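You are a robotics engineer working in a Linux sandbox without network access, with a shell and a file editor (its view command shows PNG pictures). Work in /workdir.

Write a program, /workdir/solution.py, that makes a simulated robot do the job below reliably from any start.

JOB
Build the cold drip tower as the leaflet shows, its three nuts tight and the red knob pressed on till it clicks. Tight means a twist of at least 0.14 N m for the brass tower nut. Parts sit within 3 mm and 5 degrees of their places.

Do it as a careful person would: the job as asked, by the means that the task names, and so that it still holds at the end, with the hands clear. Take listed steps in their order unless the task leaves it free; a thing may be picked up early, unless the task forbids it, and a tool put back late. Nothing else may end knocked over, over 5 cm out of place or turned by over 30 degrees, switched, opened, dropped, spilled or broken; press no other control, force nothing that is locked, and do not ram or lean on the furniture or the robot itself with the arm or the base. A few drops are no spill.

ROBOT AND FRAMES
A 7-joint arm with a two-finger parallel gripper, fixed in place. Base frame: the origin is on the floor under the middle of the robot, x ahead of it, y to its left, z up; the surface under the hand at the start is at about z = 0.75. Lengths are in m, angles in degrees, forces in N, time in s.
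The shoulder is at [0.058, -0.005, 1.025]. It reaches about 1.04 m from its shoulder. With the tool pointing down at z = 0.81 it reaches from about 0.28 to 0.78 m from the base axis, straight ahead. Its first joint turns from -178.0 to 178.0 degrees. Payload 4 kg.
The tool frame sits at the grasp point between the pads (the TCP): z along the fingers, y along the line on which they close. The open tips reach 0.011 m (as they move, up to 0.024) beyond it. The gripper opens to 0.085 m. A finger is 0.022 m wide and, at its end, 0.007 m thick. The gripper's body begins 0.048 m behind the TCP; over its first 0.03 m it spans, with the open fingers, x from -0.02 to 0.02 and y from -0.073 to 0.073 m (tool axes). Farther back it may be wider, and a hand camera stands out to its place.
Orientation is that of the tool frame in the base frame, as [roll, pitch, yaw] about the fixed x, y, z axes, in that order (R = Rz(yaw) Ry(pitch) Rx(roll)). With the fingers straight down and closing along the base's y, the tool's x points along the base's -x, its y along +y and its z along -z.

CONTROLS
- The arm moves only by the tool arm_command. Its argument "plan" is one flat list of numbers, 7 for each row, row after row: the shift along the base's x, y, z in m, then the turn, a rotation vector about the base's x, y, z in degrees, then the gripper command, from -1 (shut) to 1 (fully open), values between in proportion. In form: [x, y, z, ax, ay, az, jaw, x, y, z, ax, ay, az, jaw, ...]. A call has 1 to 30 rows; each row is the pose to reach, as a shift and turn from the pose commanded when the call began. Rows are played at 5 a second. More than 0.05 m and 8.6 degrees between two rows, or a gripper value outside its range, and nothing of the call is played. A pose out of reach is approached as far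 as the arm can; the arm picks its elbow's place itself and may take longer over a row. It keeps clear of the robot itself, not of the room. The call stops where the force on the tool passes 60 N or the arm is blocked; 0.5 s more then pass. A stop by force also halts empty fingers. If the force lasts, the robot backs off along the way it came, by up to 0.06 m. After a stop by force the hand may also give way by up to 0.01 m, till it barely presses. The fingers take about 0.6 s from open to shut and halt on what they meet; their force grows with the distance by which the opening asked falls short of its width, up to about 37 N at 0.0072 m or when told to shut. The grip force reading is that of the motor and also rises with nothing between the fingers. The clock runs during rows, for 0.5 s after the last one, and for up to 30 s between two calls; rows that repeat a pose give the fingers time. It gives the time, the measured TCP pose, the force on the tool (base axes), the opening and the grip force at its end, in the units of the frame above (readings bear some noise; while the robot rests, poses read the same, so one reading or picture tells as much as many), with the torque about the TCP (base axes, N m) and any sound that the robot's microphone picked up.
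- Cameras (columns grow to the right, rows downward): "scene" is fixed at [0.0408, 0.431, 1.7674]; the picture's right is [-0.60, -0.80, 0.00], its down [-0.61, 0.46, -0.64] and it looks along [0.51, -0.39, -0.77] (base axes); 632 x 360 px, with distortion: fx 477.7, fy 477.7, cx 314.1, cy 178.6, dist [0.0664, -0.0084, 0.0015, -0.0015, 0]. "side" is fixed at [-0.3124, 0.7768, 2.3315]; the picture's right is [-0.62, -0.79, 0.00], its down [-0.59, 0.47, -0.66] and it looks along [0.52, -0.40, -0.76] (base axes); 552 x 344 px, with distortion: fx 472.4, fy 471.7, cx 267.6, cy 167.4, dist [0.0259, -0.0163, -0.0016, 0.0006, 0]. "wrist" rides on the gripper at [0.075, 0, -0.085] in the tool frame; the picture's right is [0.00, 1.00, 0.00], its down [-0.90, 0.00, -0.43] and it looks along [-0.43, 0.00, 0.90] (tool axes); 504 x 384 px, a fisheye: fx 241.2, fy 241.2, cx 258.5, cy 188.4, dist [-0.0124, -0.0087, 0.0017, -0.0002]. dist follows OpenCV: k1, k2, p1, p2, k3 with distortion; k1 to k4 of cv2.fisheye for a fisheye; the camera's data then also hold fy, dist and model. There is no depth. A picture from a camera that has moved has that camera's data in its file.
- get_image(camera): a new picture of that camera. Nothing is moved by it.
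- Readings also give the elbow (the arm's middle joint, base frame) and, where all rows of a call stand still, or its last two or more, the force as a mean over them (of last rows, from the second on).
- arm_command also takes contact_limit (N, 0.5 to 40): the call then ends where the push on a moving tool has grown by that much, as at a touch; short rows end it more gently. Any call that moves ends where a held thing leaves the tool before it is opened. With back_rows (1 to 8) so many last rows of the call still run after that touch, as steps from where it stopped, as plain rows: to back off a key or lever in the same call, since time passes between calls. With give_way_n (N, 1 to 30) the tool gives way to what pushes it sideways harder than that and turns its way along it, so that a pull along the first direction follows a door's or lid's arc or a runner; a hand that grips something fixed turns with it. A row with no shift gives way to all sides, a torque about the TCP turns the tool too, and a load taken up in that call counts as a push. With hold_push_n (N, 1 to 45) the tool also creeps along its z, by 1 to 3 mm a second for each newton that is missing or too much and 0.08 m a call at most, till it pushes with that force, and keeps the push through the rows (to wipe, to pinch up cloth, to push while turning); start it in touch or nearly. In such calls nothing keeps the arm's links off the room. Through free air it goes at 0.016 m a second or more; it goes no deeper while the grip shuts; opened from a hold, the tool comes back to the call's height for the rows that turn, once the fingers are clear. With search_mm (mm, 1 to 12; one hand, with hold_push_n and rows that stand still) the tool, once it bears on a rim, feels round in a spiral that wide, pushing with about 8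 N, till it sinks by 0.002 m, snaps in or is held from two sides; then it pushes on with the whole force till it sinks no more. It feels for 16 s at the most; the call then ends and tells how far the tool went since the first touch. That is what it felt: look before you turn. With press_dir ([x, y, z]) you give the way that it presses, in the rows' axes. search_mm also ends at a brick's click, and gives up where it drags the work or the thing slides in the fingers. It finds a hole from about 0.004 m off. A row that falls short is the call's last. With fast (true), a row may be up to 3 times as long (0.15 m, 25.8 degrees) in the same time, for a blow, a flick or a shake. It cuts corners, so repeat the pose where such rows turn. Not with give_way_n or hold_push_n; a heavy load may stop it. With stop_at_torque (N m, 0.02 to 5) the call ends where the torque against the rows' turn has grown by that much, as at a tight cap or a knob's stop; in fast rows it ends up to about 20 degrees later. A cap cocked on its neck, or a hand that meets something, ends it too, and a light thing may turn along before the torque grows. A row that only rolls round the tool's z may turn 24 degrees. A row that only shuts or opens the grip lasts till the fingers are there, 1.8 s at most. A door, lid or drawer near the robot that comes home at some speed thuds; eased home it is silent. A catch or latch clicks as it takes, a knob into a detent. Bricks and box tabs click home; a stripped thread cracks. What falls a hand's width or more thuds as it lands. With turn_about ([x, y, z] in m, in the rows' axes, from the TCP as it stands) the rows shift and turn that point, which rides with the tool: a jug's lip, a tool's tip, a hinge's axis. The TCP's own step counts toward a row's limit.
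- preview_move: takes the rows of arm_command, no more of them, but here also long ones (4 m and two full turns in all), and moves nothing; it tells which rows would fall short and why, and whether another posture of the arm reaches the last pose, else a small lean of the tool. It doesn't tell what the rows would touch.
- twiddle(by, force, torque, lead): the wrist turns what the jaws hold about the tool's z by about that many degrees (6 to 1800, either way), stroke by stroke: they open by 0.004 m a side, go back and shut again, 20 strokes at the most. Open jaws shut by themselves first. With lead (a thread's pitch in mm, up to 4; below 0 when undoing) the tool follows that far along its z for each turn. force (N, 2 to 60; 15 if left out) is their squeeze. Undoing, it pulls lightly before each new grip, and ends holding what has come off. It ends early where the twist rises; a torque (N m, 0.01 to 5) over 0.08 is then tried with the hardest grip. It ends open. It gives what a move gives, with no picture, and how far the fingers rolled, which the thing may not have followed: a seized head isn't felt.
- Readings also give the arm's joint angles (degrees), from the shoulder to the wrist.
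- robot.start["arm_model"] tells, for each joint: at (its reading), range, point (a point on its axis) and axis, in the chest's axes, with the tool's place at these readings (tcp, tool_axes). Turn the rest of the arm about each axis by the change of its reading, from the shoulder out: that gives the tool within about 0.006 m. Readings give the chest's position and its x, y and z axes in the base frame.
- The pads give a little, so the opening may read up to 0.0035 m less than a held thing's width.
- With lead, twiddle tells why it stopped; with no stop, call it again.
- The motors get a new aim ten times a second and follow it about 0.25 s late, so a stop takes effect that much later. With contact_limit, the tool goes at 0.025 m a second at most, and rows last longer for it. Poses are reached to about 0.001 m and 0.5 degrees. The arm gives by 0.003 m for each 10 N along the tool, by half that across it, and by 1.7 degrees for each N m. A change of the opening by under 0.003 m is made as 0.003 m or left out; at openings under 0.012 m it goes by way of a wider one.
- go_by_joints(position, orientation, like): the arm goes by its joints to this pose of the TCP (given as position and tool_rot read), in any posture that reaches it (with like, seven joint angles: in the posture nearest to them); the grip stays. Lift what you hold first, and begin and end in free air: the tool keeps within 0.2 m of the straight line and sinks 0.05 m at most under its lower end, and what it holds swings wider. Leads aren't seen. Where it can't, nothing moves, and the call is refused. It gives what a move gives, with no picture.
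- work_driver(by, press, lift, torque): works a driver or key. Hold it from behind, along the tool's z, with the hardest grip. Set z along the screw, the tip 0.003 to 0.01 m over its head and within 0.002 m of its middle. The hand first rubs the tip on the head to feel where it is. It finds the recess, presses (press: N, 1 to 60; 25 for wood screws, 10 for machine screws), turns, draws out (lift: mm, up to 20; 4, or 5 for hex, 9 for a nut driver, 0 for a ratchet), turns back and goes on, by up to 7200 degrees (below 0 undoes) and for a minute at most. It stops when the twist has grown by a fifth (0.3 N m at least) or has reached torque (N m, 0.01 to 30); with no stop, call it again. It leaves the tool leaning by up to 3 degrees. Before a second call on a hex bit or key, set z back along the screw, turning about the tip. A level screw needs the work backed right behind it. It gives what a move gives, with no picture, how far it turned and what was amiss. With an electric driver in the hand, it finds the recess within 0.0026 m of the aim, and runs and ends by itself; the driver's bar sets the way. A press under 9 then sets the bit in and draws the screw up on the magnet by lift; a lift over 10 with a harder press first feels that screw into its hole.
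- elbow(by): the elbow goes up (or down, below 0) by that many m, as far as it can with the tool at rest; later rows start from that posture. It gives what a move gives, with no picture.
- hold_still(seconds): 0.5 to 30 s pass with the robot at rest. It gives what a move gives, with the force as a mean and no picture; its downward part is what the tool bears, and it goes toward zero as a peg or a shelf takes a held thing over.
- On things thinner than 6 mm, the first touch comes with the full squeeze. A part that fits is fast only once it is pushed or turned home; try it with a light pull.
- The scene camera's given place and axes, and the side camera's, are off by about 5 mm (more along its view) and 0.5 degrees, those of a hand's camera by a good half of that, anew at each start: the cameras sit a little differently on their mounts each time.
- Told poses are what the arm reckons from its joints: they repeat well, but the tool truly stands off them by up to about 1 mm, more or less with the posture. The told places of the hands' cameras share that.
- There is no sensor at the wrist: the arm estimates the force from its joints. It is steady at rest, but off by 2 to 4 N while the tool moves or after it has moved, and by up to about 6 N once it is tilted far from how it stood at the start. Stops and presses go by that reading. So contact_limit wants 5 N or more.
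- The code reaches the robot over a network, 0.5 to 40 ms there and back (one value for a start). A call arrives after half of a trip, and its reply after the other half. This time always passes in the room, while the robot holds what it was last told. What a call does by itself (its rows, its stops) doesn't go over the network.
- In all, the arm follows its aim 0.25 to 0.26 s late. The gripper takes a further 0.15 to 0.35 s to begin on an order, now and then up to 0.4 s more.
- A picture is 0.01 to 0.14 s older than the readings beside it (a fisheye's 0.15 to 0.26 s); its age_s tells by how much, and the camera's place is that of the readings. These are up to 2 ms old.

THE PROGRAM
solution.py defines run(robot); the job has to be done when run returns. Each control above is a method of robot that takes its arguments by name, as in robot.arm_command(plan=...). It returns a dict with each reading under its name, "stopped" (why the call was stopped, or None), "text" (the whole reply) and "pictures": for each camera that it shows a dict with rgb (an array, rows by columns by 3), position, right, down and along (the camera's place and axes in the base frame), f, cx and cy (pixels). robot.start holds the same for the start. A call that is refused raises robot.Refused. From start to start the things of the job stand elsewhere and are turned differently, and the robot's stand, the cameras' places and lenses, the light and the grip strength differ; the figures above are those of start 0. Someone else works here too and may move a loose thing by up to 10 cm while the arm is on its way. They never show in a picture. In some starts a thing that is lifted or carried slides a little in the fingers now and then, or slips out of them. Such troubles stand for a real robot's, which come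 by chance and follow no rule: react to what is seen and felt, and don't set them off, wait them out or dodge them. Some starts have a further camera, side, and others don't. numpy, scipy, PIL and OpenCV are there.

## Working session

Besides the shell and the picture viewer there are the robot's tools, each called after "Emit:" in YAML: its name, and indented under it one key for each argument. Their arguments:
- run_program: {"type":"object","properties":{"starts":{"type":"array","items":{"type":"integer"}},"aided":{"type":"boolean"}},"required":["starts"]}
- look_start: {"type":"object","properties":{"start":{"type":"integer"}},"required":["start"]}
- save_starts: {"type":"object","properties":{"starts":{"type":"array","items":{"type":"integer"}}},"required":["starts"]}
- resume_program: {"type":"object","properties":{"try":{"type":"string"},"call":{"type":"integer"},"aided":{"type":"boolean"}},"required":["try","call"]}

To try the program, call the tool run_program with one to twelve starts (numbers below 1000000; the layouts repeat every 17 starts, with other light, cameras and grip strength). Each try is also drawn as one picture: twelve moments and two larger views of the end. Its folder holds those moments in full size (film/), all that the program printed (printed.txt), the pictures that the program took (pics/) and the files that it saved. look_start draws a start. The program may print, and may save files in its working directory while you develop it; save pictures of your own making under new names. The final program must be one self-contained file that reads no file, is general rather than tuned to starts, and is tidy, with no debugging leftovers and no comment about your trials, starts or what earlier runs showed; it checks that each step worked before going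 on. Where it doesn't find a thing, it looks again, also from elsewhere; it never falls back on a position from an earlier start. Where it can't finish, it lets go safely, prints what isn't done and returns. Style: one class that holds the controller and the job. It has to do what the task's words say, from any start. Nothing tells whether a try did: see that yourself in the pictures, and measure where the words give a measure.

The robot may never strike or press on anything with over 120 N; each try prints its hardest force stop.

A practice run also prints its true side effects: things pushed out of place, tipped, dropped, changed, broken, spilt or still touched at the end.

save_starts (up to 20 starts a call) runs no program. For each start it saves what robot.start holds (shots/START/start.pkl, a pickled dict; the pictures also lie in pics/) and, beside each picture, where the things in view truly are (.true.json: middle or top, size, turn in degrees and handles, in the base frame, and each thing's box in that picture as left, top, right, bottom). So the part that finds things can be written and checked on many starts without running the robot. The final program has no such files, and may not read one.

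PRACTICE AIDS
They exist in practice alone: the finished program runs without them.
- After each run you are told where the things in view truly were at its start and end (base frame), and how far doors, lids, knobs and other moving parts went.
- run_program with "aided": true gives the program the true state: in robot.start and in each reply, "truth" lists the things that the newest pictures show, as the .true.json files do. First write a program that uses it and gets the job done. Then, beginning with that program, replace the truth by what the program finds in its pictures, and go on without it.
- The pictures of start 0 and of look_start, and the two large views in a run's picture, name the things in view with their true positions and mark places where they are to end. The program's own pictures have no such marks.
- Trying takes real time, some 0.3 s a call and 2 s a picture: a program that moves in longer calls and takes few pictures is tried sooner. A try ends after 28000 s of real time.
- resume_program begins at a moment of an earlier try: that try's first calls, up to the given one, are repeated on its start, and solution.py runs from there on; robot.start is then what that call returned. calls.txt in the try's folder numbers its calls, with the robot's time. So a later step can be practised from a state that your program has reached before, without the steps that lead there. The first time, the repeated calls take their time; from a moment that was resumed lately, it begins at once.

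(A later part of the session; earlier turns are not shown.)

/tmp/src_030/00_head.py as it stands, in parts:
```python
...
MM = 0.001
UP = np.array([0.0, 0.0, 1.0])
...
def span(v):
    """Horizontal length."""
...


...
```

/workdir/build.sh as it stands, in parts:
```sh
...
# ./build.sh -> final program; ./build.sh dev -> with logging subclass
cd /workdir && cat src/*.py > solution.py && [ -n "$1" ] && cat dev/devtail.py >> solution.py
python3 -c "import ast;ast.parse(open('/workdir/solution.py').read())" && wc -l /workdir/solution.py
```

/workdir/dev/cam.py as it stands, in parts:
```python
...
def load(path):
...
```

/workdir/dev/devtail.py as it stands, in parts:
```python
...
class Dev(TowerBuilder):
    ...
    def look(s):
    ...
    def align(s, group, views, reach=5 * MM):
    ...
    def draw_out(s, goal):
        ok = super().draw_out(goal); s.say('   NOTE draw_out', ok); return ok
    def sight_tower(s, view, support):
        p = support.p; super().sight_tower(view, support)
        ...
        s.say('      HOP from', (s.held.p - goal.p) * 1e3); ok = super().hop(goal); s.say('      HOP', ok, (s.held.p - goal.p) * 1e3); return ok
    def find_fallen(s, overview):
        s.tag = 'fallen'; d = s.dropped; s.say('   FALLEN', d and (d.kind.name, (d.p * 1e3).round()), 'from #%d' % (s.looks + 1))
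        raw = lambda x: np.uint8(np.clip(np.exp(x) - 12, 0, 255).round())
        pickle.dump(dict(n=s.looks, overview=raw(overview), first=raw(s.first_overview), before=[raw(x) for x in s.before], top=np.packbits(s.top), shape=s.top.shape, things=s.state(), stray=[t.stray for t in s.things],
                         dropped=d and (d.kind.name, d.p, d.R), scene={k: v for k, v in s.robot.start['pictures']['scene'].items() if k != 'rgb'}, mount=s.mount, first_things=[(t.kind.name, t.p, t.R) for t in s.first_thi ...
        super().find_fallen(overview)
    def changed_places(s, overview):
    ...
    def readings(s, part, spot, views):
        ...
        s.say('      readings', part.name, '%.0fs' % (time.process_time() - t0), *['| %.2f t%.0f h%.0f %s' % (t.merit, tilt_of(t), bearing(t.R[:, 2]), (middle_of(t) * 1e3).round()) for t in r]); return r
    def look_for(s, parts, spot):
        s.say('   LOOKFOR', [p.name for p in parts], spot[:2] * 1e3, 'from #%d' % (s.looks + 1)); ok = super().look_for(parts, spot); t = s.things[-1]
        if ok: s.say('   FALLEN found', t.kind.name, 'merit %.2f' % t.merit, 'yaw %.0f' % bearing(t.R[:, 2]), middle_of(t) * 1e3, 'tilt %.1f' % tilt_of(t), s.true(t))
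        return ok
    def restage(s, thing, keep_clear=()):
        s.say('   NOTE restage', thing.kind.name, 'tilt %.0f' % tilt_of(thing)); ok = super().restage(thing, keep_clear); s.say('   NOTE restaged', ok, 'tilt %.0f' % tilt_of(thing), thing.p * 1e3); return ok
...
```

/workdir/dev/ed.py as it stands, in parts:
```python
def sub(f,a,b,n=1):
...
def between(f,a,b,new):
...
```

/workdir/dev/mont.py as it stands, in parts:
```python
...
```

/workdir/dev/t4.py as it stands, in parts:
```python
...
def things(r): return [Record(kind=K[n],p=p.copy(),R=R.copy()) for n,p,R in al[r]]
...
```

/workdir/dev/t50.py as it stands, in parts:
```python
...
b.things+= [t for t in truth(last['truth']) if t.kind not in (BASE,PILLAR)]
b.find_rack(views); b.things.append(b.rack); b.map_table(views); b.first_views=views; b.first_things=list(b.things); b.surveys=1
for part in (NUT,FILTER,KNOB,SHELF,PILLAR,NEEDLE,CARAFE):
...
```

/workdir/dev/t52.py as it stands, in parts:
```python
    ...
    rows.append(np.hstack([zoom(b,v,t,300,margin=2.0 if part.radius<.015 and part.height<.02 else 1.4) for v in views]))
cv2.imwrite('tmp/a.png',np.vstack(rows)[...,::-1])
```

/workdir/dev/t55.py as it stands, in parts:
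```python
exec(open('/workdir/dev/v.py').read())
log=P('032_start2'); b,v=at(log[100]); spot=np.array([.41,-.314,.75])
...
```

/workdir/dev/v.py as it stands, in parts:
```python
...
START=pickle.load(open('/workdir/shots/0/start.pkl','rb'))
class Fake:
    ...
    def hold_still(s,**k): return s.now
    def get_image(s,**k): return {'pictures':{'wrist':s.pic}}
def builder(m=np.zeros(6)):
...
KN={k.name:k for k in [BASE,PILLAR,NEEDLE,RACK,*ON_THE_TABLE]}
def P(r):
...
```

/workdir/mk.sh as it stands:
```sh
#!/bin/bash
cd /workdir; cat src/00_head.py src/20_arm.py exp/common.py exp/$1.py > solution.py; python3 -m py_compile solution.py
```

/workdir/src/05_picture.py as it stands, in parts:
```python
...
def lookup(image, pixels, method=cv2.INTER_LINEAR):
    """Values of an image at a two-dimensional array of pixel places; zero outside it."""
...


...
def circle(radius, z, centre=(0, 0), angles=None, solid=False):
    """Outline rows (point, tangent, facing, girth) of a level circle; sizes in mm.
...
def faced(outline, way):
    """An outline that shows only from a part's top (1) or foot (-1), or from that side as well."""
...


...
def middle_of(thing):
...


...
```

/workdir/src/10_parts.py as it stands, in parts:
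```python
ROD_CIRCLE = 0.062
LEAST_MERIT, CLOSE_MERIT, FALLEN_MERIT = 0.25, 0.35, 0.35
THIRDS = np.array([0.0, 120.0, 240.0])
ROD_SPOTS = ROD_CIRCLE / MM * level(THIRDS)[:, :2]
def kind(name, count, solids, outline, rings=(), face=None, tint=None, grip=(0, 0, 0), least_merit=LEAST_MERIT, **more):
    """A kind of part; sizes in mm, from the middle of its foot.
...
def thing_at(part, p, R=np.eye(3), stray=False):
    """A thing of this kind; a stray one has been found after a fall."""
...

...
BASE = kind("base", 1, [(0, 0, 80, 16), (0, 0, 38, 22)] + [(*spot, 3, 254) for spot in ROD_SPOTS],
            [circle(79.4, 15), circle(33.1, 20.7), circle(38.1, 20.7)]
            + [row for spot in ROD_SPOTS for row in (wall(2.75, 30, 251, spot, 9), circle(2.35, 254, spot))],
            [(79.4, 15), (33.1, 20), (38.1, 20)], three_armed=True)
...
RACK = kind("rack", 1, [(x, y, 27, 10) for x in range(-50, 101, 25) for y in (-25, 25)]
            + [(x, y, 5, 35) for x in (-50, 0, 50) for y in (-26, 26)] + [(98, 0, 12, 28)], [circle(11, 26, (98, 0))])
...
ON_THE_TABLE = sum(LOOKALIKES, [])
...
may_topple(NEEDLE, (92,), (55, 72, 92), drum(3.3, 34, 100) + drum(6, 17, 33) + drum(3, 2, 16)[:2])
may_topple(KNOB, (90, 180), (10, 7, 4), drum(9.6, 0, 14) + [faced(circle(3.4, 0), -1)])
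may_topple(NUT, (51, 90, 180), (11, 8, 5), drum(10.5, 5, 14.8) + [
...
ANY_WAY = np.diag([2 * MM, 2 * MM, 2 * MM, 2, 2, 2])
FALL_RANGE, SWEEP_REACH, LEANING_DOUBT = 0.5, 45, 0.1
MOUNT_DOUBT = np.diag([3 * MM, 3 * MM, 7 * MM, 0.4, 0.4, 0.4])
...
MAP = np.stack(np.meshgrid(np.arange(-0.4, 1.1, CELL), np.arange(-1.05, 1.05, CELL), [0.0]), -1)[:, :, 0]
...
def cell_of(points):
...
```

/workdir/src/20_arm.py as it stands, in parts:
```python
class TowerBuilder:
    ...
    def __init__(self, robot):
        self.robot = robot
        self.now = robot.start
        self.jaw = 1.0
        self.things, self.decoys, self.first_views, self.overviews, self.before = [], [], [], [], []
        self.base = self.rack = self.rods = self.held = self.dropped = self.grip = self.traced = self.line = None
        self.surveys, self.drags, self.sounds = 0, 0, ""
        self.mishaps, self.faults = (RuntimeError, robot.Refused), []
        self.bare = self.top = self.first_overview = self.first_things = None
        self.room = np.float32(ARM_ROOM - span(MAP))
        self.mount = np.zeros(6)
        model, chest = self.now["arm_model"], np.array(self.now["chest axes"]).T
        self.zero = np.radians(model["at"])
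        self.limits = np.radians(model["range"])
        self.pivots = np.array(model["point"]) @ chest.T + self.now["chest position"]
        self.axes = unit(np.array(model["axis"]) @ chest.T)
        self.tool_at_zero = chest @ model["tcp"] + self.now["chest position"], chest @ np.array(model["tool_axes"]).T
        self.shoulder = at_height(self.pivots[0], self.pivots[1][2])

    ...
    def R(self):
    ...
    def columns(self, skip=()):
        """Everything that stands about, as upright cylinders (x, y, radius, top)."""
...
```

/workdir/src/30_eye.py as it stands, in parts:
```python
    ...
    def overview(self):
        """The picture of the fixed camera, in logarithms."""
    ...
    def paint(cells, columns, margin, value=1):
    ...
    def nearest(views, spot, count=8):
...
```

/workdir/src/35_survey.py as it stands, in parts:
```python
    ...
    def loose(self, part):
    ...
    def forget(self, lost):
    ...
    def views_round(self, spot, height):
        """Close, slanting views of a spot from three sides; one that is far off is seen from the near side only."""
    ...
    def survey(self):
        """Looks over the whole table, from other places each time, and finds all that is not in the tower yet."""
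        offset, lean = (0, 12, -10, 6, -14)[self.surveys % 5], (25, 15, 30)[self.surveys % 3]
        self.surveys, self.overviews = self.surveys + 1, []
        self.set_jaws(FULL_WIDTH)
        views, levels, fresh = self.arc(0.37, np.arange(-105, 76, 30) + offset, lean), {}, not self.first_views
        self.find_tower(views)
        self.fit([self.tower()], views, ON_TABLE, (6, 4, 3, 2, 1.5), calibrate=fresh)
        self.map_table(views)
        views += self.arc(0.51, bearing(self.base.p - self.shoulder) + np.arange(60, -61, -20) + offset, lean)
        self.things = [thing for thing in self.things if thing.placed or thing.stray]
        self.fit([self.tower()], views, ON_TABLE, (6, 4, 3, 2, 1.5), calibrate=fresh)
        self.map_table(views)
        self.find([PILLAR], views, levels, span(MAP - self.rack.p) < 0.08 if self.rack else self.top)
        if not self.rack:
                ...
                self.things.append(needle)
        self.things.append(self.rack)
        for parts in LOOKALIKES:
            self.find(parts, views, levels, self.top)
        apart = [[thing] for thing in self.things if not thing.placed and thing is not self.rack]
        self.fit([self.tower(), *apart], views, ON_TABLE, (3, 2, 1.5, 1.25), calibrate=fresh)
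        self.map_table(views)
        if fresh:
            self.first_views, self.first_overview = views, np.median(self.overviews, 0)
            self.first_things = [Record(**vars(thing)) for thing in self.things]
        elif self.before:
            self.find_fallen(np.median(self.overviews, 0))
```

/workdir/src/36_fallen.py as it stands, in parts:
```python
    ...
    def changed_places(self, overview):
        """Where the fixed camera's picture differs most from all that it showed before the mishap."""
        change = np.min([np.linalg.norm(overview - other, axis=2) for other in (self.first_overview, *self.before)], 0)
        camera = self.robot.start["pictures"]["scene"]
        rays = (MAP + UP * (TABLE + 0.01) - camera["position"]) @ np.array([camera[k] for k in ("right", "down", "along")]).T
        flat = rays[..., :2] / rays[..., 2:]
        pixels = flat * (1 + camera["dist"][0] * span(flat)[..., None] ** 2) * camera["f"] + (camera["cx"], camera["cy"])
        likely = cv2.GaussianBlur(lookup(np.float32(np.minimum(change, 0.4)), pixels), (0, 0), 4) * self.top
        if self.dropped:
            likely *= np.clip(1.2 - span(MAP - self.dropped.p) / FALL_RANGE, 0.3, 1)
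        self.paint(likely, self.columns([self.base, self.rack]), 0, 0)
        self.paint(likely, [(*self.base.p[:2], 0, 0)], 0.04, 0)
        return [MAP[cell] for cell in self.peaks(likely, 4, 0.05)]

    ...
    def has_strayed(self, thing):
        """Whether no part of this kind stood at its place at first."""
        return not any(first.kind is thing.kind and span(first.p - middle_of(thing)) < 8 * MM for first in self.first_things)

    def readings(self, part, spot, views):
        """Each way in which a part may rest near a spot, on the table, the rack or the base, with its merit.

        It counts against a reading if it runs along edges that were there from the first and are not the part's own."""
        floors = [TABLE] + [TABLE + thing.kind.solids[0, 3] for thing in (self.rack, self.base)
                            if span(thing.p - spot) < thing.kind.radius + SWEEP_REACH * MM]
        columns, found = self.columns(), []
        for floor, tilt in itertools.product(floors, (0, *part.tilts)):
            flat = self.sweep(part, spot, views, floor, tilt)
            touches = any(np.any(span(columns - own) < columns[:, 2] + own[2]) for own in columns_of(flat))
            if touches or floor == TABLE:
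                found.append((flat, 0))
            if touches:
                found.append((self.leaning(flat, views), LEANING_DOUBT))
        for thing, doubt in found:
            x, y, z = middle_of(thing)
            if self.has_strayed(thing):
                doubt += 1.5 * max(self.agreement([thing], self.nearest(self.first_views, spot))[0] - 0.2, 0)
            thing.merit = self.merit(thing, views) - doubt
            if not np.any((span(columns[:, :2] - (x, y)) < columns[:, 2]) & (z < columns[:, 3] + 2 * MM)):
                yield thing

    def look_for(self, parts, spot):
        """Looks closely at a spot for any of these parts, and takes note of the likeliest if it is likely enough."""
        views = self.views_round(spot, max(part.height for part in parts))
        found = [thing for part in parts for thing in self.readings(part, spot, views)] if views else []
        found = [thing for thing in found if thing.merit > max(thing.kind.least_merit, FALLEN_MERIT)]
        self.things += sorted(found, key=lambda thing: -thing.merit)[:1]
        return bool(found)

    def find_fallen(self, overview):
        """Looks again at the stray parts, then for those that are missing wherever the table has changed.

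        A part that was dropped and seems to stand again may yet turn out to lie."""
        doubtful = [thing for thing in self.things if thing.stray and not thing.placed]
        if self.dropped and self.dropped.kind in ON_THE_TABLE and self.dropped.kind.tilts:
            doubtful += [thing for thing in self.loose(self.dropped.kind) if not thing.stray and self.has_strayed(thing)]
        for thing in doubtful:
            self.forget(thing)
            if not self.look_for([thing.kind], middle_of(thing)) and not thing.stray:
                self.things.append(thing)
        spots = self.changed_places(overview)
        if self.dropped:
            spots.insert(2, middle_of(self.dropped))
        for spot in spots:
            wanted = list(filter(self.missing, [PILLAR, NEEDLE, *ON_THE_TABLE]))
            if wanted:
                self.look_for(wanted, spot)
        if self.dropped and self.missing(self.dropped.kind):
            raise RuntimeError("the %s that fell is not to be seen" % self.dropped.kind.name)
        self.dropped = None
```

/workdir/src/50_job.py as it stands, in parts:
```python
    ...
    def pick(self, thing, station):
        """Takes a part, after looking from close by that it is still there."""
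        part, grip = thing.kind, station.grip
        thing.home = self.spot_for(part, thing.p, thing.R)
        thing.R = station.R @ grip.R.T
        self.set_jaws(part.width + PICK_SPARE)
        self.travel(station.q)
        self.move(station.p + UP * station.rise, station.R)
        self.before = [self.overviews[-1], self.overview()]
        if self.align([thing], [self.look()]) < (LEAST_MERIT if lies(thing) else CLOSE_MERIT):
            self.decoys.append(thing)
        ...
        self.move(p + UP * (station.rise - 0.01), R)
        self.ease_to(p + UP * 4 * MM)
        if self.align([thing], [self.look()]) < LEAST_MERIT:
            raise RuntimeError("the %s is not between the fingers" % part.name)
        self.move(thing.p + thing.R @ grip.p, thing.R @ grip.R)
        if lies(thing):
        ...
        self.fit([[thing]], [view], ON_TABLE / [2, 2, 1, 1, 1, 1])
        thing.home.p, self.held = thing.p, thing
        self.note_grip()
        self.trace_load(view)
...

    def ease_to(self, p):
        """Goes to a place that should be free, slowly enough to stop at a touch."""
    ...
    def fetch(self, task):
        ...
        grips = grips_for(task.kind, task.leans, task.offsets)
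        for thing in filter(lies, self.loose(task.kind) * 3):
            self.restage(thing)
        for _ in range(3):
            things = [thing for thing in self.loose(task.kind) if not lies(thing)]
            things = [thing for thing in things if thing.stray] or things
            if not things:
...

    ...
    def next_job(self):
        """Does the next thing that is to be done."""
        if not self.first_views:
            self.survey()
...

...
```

View /workdir/tmp/b.png

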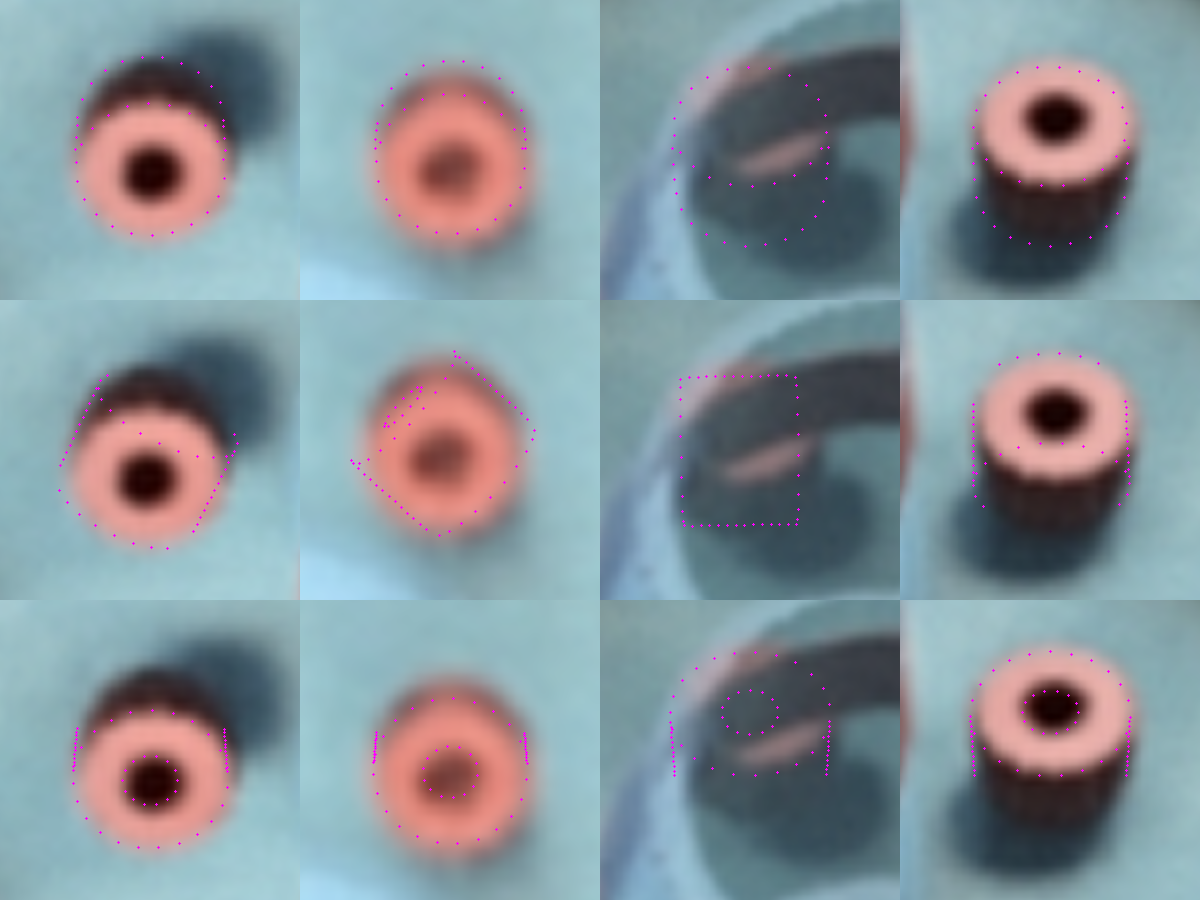

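```bash
cd /workdir && grep -h "FALLEN found" runs/029*/dev.txt | cut -c1-120; cat > dev/t56.py <<'E'
exec(open('/workdir/dev/v.py').read())
ims=[]
for run,n in zip(sys.argv[1::2],sys.argv[2::2]):
    d=pickle.load(open('runs/%s/fallen%s.pkl'%(run,n),'rb')); lg=lambda x: np.log(np.float32(x)+12)
    ch=np.min([np.linalg.norm(lg(d['overview'])-lg(o),axis=2) for o in (d['first'],*d['before'])],0)
    ims.append(np.hstack([d['overview'],np.repeat(np.uint8(np.clip(ch*700,0,255))[...,None],3,2)]))
w=max(i.shape[1] for i in ims); ims=[np.pad(i,((0,0),(0,w-i.shape[1]),(0,0))) for i in ims]
cv2.imwrite('tmp/a.png',cv2.resize(np.vstack(ims),None,fx=1.2,fy=1.2,interpolation=cv2.INTER_CUBIC)[...,::-1])
E
python3 dev/t56.py 033_start3 34 033_start1 67 033_start1 136
```

```text
 230    FALLEN found True merit 0.68 yaw 0 [498.4  17.  757. ] tilt 0.0 
 373    FALLEN found True merit 0.47 yaw 176 [598.   -5.  760.6] tilt 86.1 
 530    FALLEN found True merit 0.40 yaw 166 [498.1  16.8 760.6] tilt 86.9 
 697    FALLEN found True merit 0.55 yaw -54 [612.9  -4.2 783.5] tilt 88.2 TRUE-EST [ 0.1 -0.8 -1.5] tilt 90
 900    FALLEN found True merit 0.69 yaw 144 [ 657.  -218.3  782.6] tilt 90.2 TRUE-EST [-0.  -0.7 -0.6] tilt 90
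1079    FALLEN found True merit 0.56 yaw 156 [  47.2 -581.1  760.2] tilt 89.2 
1222    FALLEN found True merit 0.67 yaw 0 [648.4 -35.  757. ] tilt 0.0 
1379    FALLEN found True merit 0.67 yaw -30 [ -49.2 -546.3  756. ] tilt 93.1 TRUE-EST [-0.8  1.3 -0. ] tilt 93
1505    FALLEN found True merit 0.66 yaw -31 [ -52.7 -544.   756. ] tilt 91.2 TRUE-EST [-0.3  1.   0. ] tilt 93
 234    FALLEN found True merit 0.67 yaw -170 [ 459.  -404.2  759.6] tilt 82.8 
 432    FALLEN found True merit 0.48 yaw 179 [ 337.8 -310.9  760.5] tilt 89.9 
 635    FALLEN found True merit 0.55 yaw -144 [621.3 157.  782.6] tilt 88.2 TRUE-EST [-0.3  0.  -1.6] tilt 90
 816    FALLEN found True merit 0.55 yaw 79 [ 276.8 -527.7  782.8] tilt 90.0 TRUE-EST [ 2.2 -0.3 -0.8] tilt 90
1016    FALLEN found True merit 0.54 yaw 32 [ 663.5 -131.9  758.4] tilt 16.8 
1154    FALLEN found True merit 0.53 yaw 0 [ 335.8 -544.6  757. ] tilt 0.0 
```

View /workdir/tmp/a.png

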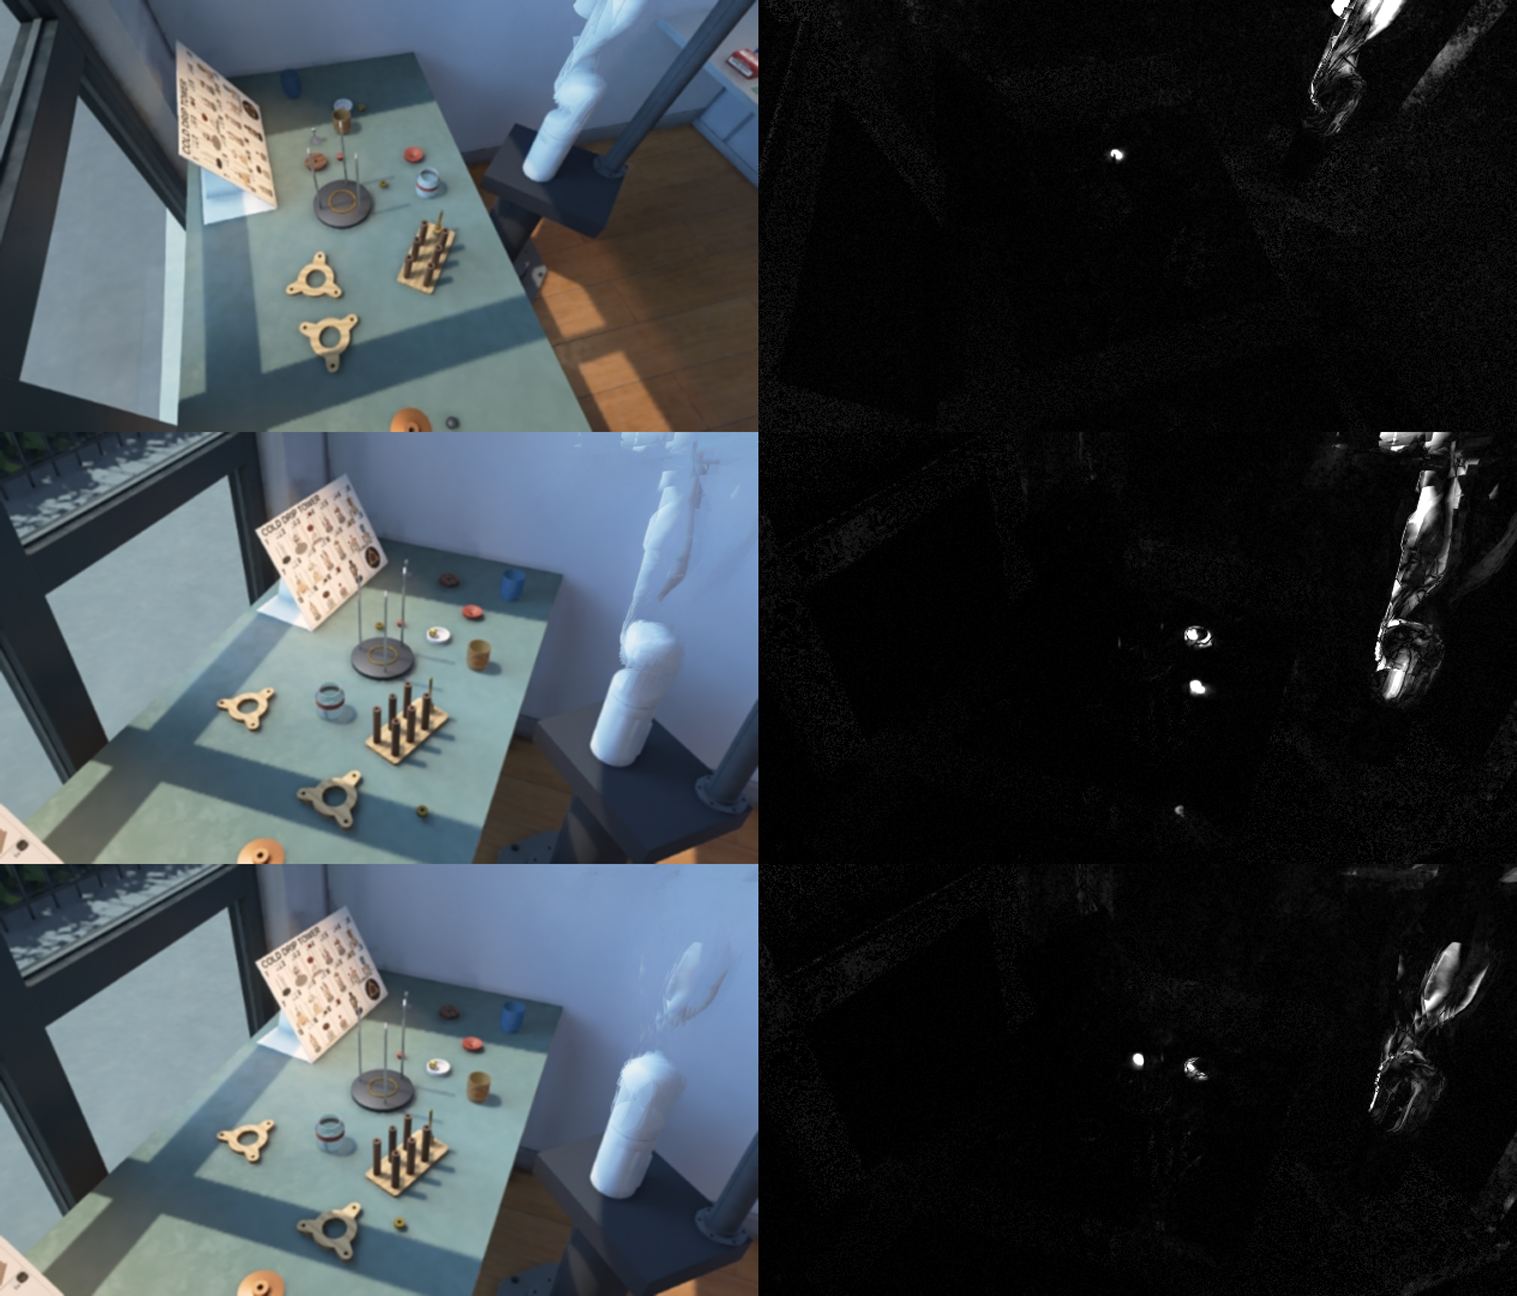

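```bash
cd /workdir && cat > dev/t57.py <<'E'
exec(open('/workdir/dev/v.py').read())
log=P('033_start1'); ims=[log[n]['pic']['rgb'] for n in (210,211)]; log=P('033_start3'); ims+=[log[n]['pic']['rgb'] for n in (209,210,366,368)]
cv2.imwrite('tmp/a.png',np.vstack([np.hstack(ims[:3]),np.hstack(ims[3:])])[...,::-1])
import re
for f in sorted(glob.glob('runs/03[23]*/fallen*.pkl'))[::3]:
    d=pickle.load(open(f,'rb')); lg=lambda x: np.log(np.float32(x)+12); b=builder(); b.robot.start={**START,'pictures':{'scene':d['scene']}}
    b.first_overview=lg(d['first']); b.before=[lg(x) for x in d['before']]; b.top=np.unpackbits(d['top'])[:np.prod(d['shape'])].reshape(d['shape'])
    b.things=[thing_at(KN[n],p,R) for n,p,R,*_ in d['things']]; b.base=[t for t in b.things if t.kind is BASE][0]; b.rack=[t for t in b.things if t.kind is RACK][0]
    vals=[]; pk=b.peaks
    def peaks(likely,c,a):
        l=likely.copy()
        for cell in pk(likely,c,a): vals.append(l[cell]); yield cell
    b.peaks=peaks; c=b.changed_places(lg(d['overview'])); print(f[5:],d['dropped'] and d['dropped'][0],*['%.2f@%d,%d'%(v,*x[:2]*1e3) for v,x in zip(vals,c)])
E
python3 dev/t57.py
```

```text
032_start1/fallen34.pkl nut 0.36@366,-649 0.25@268,-643 0.03@270,-693 0.02@234,-873
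032_start2/fallen166.pkl nut 0.35@358,-371 0.13@438,-255 0.06@372,-521 0.05@374,-471
032_start2/fallen34.pkl nut 0.34@612,-461 0.33@494,-633 0.05@490,-583 0.04@470,-677
032_start2/fallen99.pkl filter 0.37@410,-313 0.26@432,-445 0.22@444,-373 0.14@390,-359
033_start1/fallen169.pkl nut 0.36@376,-571 0.22@266,-493 0.14@248,-443 0.05@224,-521
033_start1/fallen270.pkl nut 0.19@592,70 0.06@186,-793 0.05@106,-507 0.05@170,-855
033_start1/fallen35.pkl nut 0.34@-31,-459 0.27@276,-657 0.03@-77,-609 0.02@272,-607
033_start3/fallen160.pkl knob 0.33@-37,-445 0.32@352,-515 0.14@256,-439 0.05@390,-355
033_start3/fallen269.pkl filter 0.37@264,-435 0.26@324,-605 0.12@134,-569 0.12@262,-385
033_start3/fallen351.pkl None 0.38@610,-615 0.38@556,-659 0.34@510,-715 0.32@352,-515
033_start3/fallen482.pkl needle 0.30@426,-189 0.22@380,-169 0.11@396,-117 0.09@460,-151
033_start5/fallen111.pkl nut 0.34@44,-495 0.21@178,-575 0.10@116,-429 0.04@166,-625
033_start5/fallen209.pkl pillar 0.39@624,36 0.38@540,-215 0.38@674,38 0.27@492,-233
033_start5/fallen55.pkl nut 0.37@164,-457 0.34@176,-571 0.23@158,-677 0.23@164,-627
033_start8/fallen147.pkl None 0.31@444,-157 0.18@388,-123 0.16@366,-473 0.15@442,-219
033_start8/fallen257.pkl pillar 0.39@356,454 0.36@568,214 0.35@342,510 0.25@574,122
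033_start8/fallen35.pkl nut 0.36@376,-347 0.35@556,-183 0.03@336,-503 0.03@374,-397
```

View /workdir/tmp/a.png

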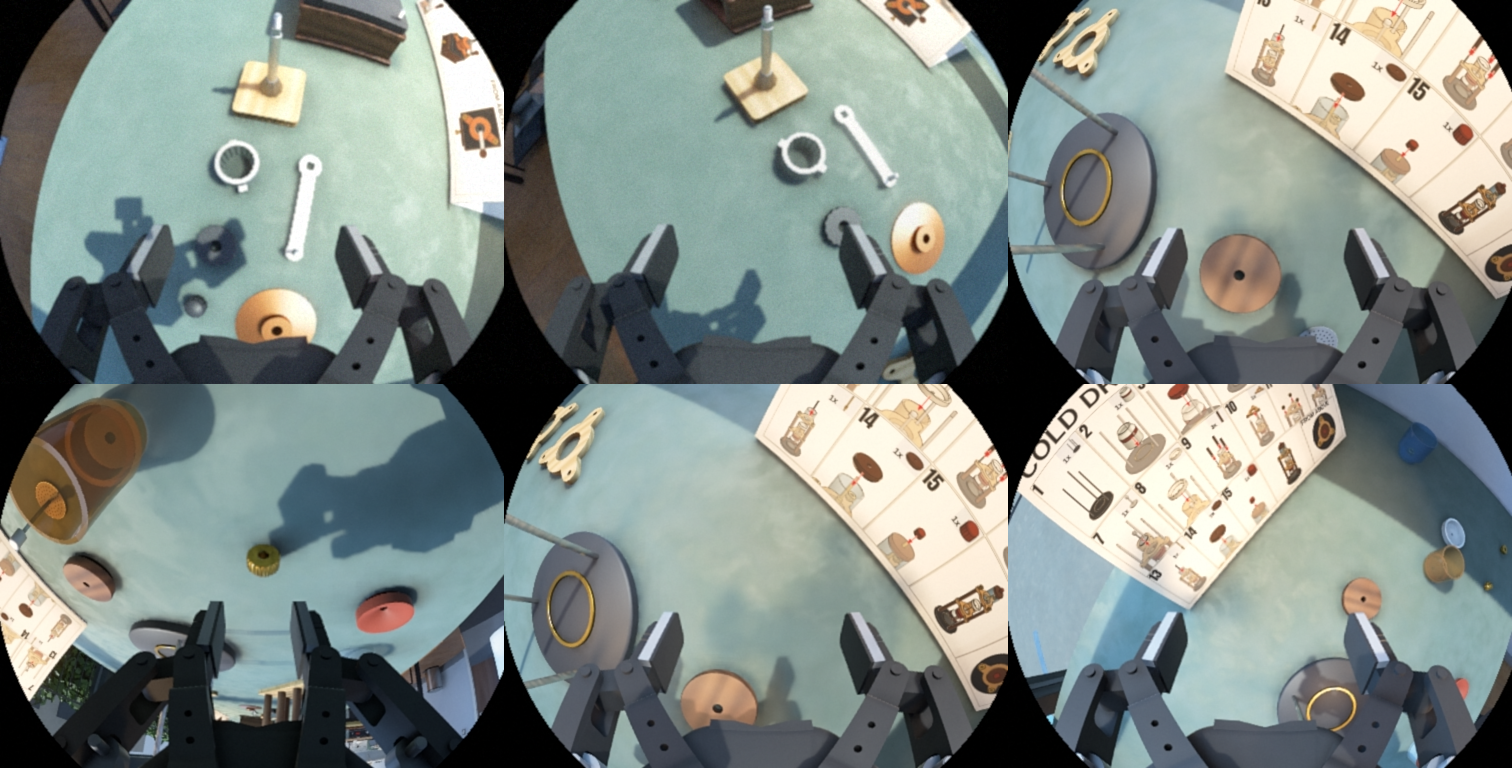

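```bash
cd /workdir && python3 - <<'E'
exec(open('dev/ed.py').read())
f='src/10_parts.py'
sub(f,"0.25, 0.35, 0.35\n","0.25, 0.35, 0.4\n")
sub(f,"+ [faced(circle(3.4, 0), -1)])","+ [faced(circle(3.4, 0), -1)] * 3)")
sub(f,"FALL_RANGE, SWEEP_REACH, LEANING_DOUBT = 0.5, 45, 0.1","FALL_RANGE, LEAST_CHANGE, SWEEP_REACH, LEANING_DOUBT = 0.5, 0.08, 45, 0.1")
f='src/36_fallen.py'
sub(f,'''        if self.dropped:
            likely *= np.clip(1.2 - span(MAP - self.dropped.p) / FALL_RANGE, 0.3, 1)
''','''        likely *= (likely > LEAST_CHANGE) & (self.first.bare > 0)
        if self.dropped:
            likely *= np.clip(1.2 - span(MAP - self.dropped.p) / FALL_RANGE, 0.3, 1)
''')
sub(f,"        return [MAP[cell] for cell in self.peaks(likely, 4, 0.05)]","        return [MAP[cell] for cell in self.peaks(likely.copy(), 5, 0.05) if likely[cell] > 0]")
sub(f,"(self.first_overview, *self.before)","(self.first.overview, *self.before)")
sub(f,'''        return not any(first.kind is thing.kind and span(first.p - middle_of(thing)) < 8 * MM for first in self.first_things)
''','''        return not any(first.kind is thing.kind and span(first.p - middle_of(thing)) < 8 * MM for first in self.first.things)

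    def is_foreign(self, thing):
        """Whether it is at a place that something other than a part of the tower has taken up from the first."""
        return not lookup(self.first.bare, cell_of(middle_of(thing))[None, None], cv2.INTER_NEAREST).item()
''')
sub(f,"self.nearest(self.first_views, spot)","self.nearest(self.first.views, spot)")
sub(f,'''            if not np.any((span(columns[:, :2] - (x, y)) < columns[:, 2]) & (z < columns[:, 3] + 2 * MM)):
''','''            inside = (span(columns[:, :2] - (x, y)) < columns[:, 2]) & (z < columns[:, 3] + 2 * MM)
            if not inside.any() and not self.is_foreign(thing):
''')
between(f,"    def look_for(","        spots = self.changed_places(overview)",'''    def look_for(self, parts, spot):
        """Looks closely at a spot for any of these parts, and takes note of the likeliest if it is likely enough."""
        views = self.views_round(spot, max(part.height for part in parts))
        found = [thing for part in parts for thing in self.readings(part, spot, views)] if len(views) > 1 else []
        found = [thing for thing in found if thing.merit > max(thing.kind.least_merit, FALLEN_MERIT)]
        self.things += sorted(found, key=lambda thing: -thing.merit)[:1]

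    def find_fallen(self, overview):
        """Looks again at the stray parts, then for those that are missing wherever the table has changed.

        A part that was dropped and seems to stand again may yet turn out to lie."""
        doubtful = [thing for thing in self.things if thing.stray and not thing.placed]
        if self.dropped and self.dropped.kind in ON_THE_TABLE and self.dropped.kind.tilts:
            doubtful += [thing for thing in self.loose(self.dropped.kind) if not thing.stray and self.has_strayed(thing)]
        for thing in doubtful:
            self.forget(thing)
            if not self.is_foreign(thing):
                self.look_for([thing.kind], middle_of(thing))
''')
f='src/35_survey.py'
sub(f,"not self.first_views\n","not self.first\n")
sub(f,'''            self.first_views, self.first_overview = views, np.median(self.overviews, 0)
            self.first_things = [Record(**vars(thing)) for thing in self.things]
        elif self.before:
            self.find_fallen(np.median(self.overviews, 0))''','''            self.first = Record(views=views, overview=np.median(self.overviews, 0), bare=self.bare & self.top, things=[])
        if not self.dropped:
            self.first.things += [Record(**vars(thing)) for thing in self.things if not thing.stray]
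            self.paint(self.first.bare, self.columns(), 0.012)
        if self.before:
            self.find_fallen(np.median(self.overviews, 0))''')
f='src/20_arm.py'
sub(f,"self.things, self.decoys, self.first_views, self.overviews, self.before = [], [], [], [], []","self.things, self.decoys, self.overviews, self.before = [], [], [], []")
sub(f,"self.bare = self.top = self.first_overview = self.first_things = None","self.bare = self.top = self.first = None")
f='src/50_job.py'
sub(f,"if not self.first_views:","if not self.first:")
sub(f,"        self.before = [self.overviews[-1], self.overview()]\n","        before = [self.overviews[-1], self.overview()]\n")
sub(f,"        thing.home.p, self.held = thing.p, thing\n","        thing.home.p, self.held, self.before = thing.p, thing, before\n")
sub(f,'''        for thing in filter(lies, self.loose(task.kind) * 3):
            self.restage(thing)
''','''        for thing in filter(lies, self.loose(task.kind) * 3):
            if not self.restage(thing):
                self.decoys.append(thing)
                break
''')
f='dev/devtail.py'
sub(f,"raw(s.first_overview)","raw(s.first.overview), bare=np.packbits(s.first.bare)")
sub(f,"s.first_things], firsts=len(s.first_views))","s.first.things], firsts=len(s.first.views))")
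sub(f,"ok = super().look_for(parts, spot); t = s.things[-1]\n        if ok:","n = len(s.things); super().look_for(parts, spot); t = s.things[-1]\n        if len(s.things) > n:")
sub(f,"        return ok\n    def restage","    def restage")
E
grep -n "first_" src/*.py; sed -n '/def find_fallen/,$p' src/36_fallen.py
```

```text
    def find_fallen(self, overview):
        """Looks again at the stray parts, then for those that are missing wherever the table has changed.

        A part that was dropped and seems to stand again may yet turn out to lie."""
        doubtful = [thing for thing in self.things if thing.stray and not thing.placed]
        if self.dropped and self.dropped.kind in ON_THE_TABLE and self.dropped.kind.tilts:
            doubtful += [thing for thing in self.loose(self.dropped.kind) if not thing.stray and self.has_strayed(thing)]
        for thing in doubtful:
            self.forget(thing)
            if not self.is_foreign(thing):
                self.look_for([thing.kind], middle_of(thing))
        spots = self.changed_places(overview)
        if self.dropped:
            spots.insert(2, middle_of(self.dropped))
        for spot in spots:
            wanted = list(filter(self.missing, [PILLAR, NEEDLE, *ON_THE_TABLE]))
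            if wanted:
                self.look_for(wanted, spot)
        if self.dropped and self.missing(self.dropped.kind):
            raise RuntimeError("the %s that fell is not to be seen" % self.dropped.kind.name)
        self.dropped = None
```

```bash
cd /workdir && python3 - <<'E'
exec(open('dev/ed.py').read())
f='src/36_fallen.py'
sub(f,"        found = [thing for thing in found if thing.merit > max(thing.kind.least_merit, FALLEN_MERIT)]\n","        found = [thing for thing in found if thing.merit > max(thing.kind.least_merit, FALLEN_MERIT - 0.1 * (thing.R[2, 2] > 0.999))]\n")
f='src/35_survey.py'
sub(f,'''        if not self.dropped:
            self.first.things += [Record(**vars(thing)) for thing in self.things if not thing.stray]
            self.paint(self.first.bare, self.columns(), 0.012)
        if self.before:
            self.find_fallen(np.median(self.overviews, 0))''','''        else:
            self.find_fallen(np.median(self.overviews, 0))
        self.first.things += [Record(**vars(thing)) for thing in self.things if not thing.stray]
        self.paint(self.first.bare, self.columns(), 0.012)''')
f='src/50_job.py'
sub(f,"        self.ease_to(p + UP * 4 * MM)\n","        self.dropped = thing\n        self.ease_to(p + UP * 4 * MM)\n")
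sub(f,"thing.home.p, self.held, self.before = thing.p, thing, before","thing.home.p, self.held, self.dropped, self.before = thing.p, thing, None, before")
sub(f,'''        if self.align([thing], [self.look()]) < LEAST_MERIT:
            raise RuntimeError("the %s does not stand''','''        if self.align([thing], [self.look()]) < LEAST_MERIT:
            self.dropped = thing
            raise RuntimeError("the %s does not stand''')
sub('src/20_arm.py',"(RuntimeError, robot.Refused), []","(RuntimeError, ValueError, robot.Refused), []")
E
sed -i 's/\bself\.dropped\b/self.upset/g' src/*.py && sed -i 's/\([sd]\)\.dropped\b/\1.upset/g' dev/devtail.py && grep -n "upset" src/*.py | cut -c1-150 && sed -i "s/^LAY = .*/LAY = []/; s/^DROPS, MORE = .*/DROPS, MORE = ['shelf', 'nut', 'pillar'], 2/" dev/devtail.py && ./build.sh dev && sed -i 's/b.first_views=\(.*\); b.first_things=\[\]/b.first=Record(views=\1,things=[],bare=np.ones(MAP.shape[:2],np.uint8))/' dev/t52.py && python3 dev/t52.py 033_start8 92 knob 471 -42 4 && python3 dev/t52.py 033_start5 115 knob 124 -416 3; sed -i 's/b.first_views=views; b.first_things=list(b.things)/b.first=Record(views=views,things=list(b.things),bare=b.bare\&b.top)/' dev/t50.py; python3 dev/t50.py | tail -5
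```

```text
src/20_arm.py:10:        self.base = self.rack = self.rods = self.held = self.upset = self.grip = self.traced = self.line = None
src/36_fallen.py:14:        if self.upset:
src/36_fallen.py:15:            likely *= np.clip(1.2 - span(MAP - self.upset.p) / FALL_RANGE, 0.3, 1)
src/36_fallen.py:102:        if self.upset and self.upset.kind in ON_THE_TABLE and self.upset.kind.tilts:
src/36_fallen.py:103:            doubtful += [thing for thing in self.loose(self.upset.kind) if not thing.stray and self.has_strayed(thing)]
src/36_fallen.py:109:        if self.upset:
src/36_fallen.py:110:            spots.insert(2, middle_of(self.upset))
src/36_fallen.py:115:        if self.upset and self.missing(self.upset.kind):
src/36_fallen.py:116:            raise RuntimeError("the %s that fell is not to be seen" % self.upset.kind.name)
src/36_fallen.py:117:        self.upset = None
src/50_job.py:18:        self.upset = thing
src/50_job.py:32:        thing.home.p, self.held, self.upset, self.before = thing.p, thing, None, before
src/50_job.py:142:            self.upset = thing
src/50_job.py:267:                self.upset = part
src/50_job.py:304:            self.upset, self.held = self.held, None
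1816 /workdir/solution.py
0 agree [np.float64(0.71), np.float64(0.75), np.float64(0.23), np.float64(0.64)] 0.65 merit 0.65 [-0.26  0.61  0.4 ] [471.53 -41.61 757.  ]
90 agree [np.float64(0.41), np.float64(0.45), np.float64(0.16), np.float64(0.49)] 0.42 merit 0.42 [-0.66  0.48  0.3 ] [471.28 -41.79 759.6 ]
180 agree [np.float64(0.78), np.float64(0.77), np.float64(0.27), np.float64(0.73)] 0.67 merit 0.67 [-0.53  0.46  0.28] [471.66 -41.58 757.  ]
0 agree [np.float64(0.72), np.float64(0.78), np.float64(0.72)] 0.81 merit 0.81 [-0.28  0.67  0.38] [ 123.87 -415.87  757.  ]
90 agree [np.float64(0.32), np.float64(0.51), np.float64(0.32)] 0.42 merit 0.42 [-0.63  0.64  0.34] [ 125.95 -415.48  759.6 ]
180 agree [np.float64(0.53), np.float64(0.48), np.float64(0.41)] 0.49 merit 0.49 [-0.69  0.58  0.33] [ 124.14 -415.99  757.  ]
carafe 90 0 (np.float64(12.0), array([-53.,  65.,  -0.,  39.,  26.,  81.,  89.]), array([-4.15,  0.  , 41.94])) 0.6s
-0.09071996480321654 0.0
-0.10687490753793427 50.99999999999999
0.06308081691444267 180.0
0.48288822174072266
```

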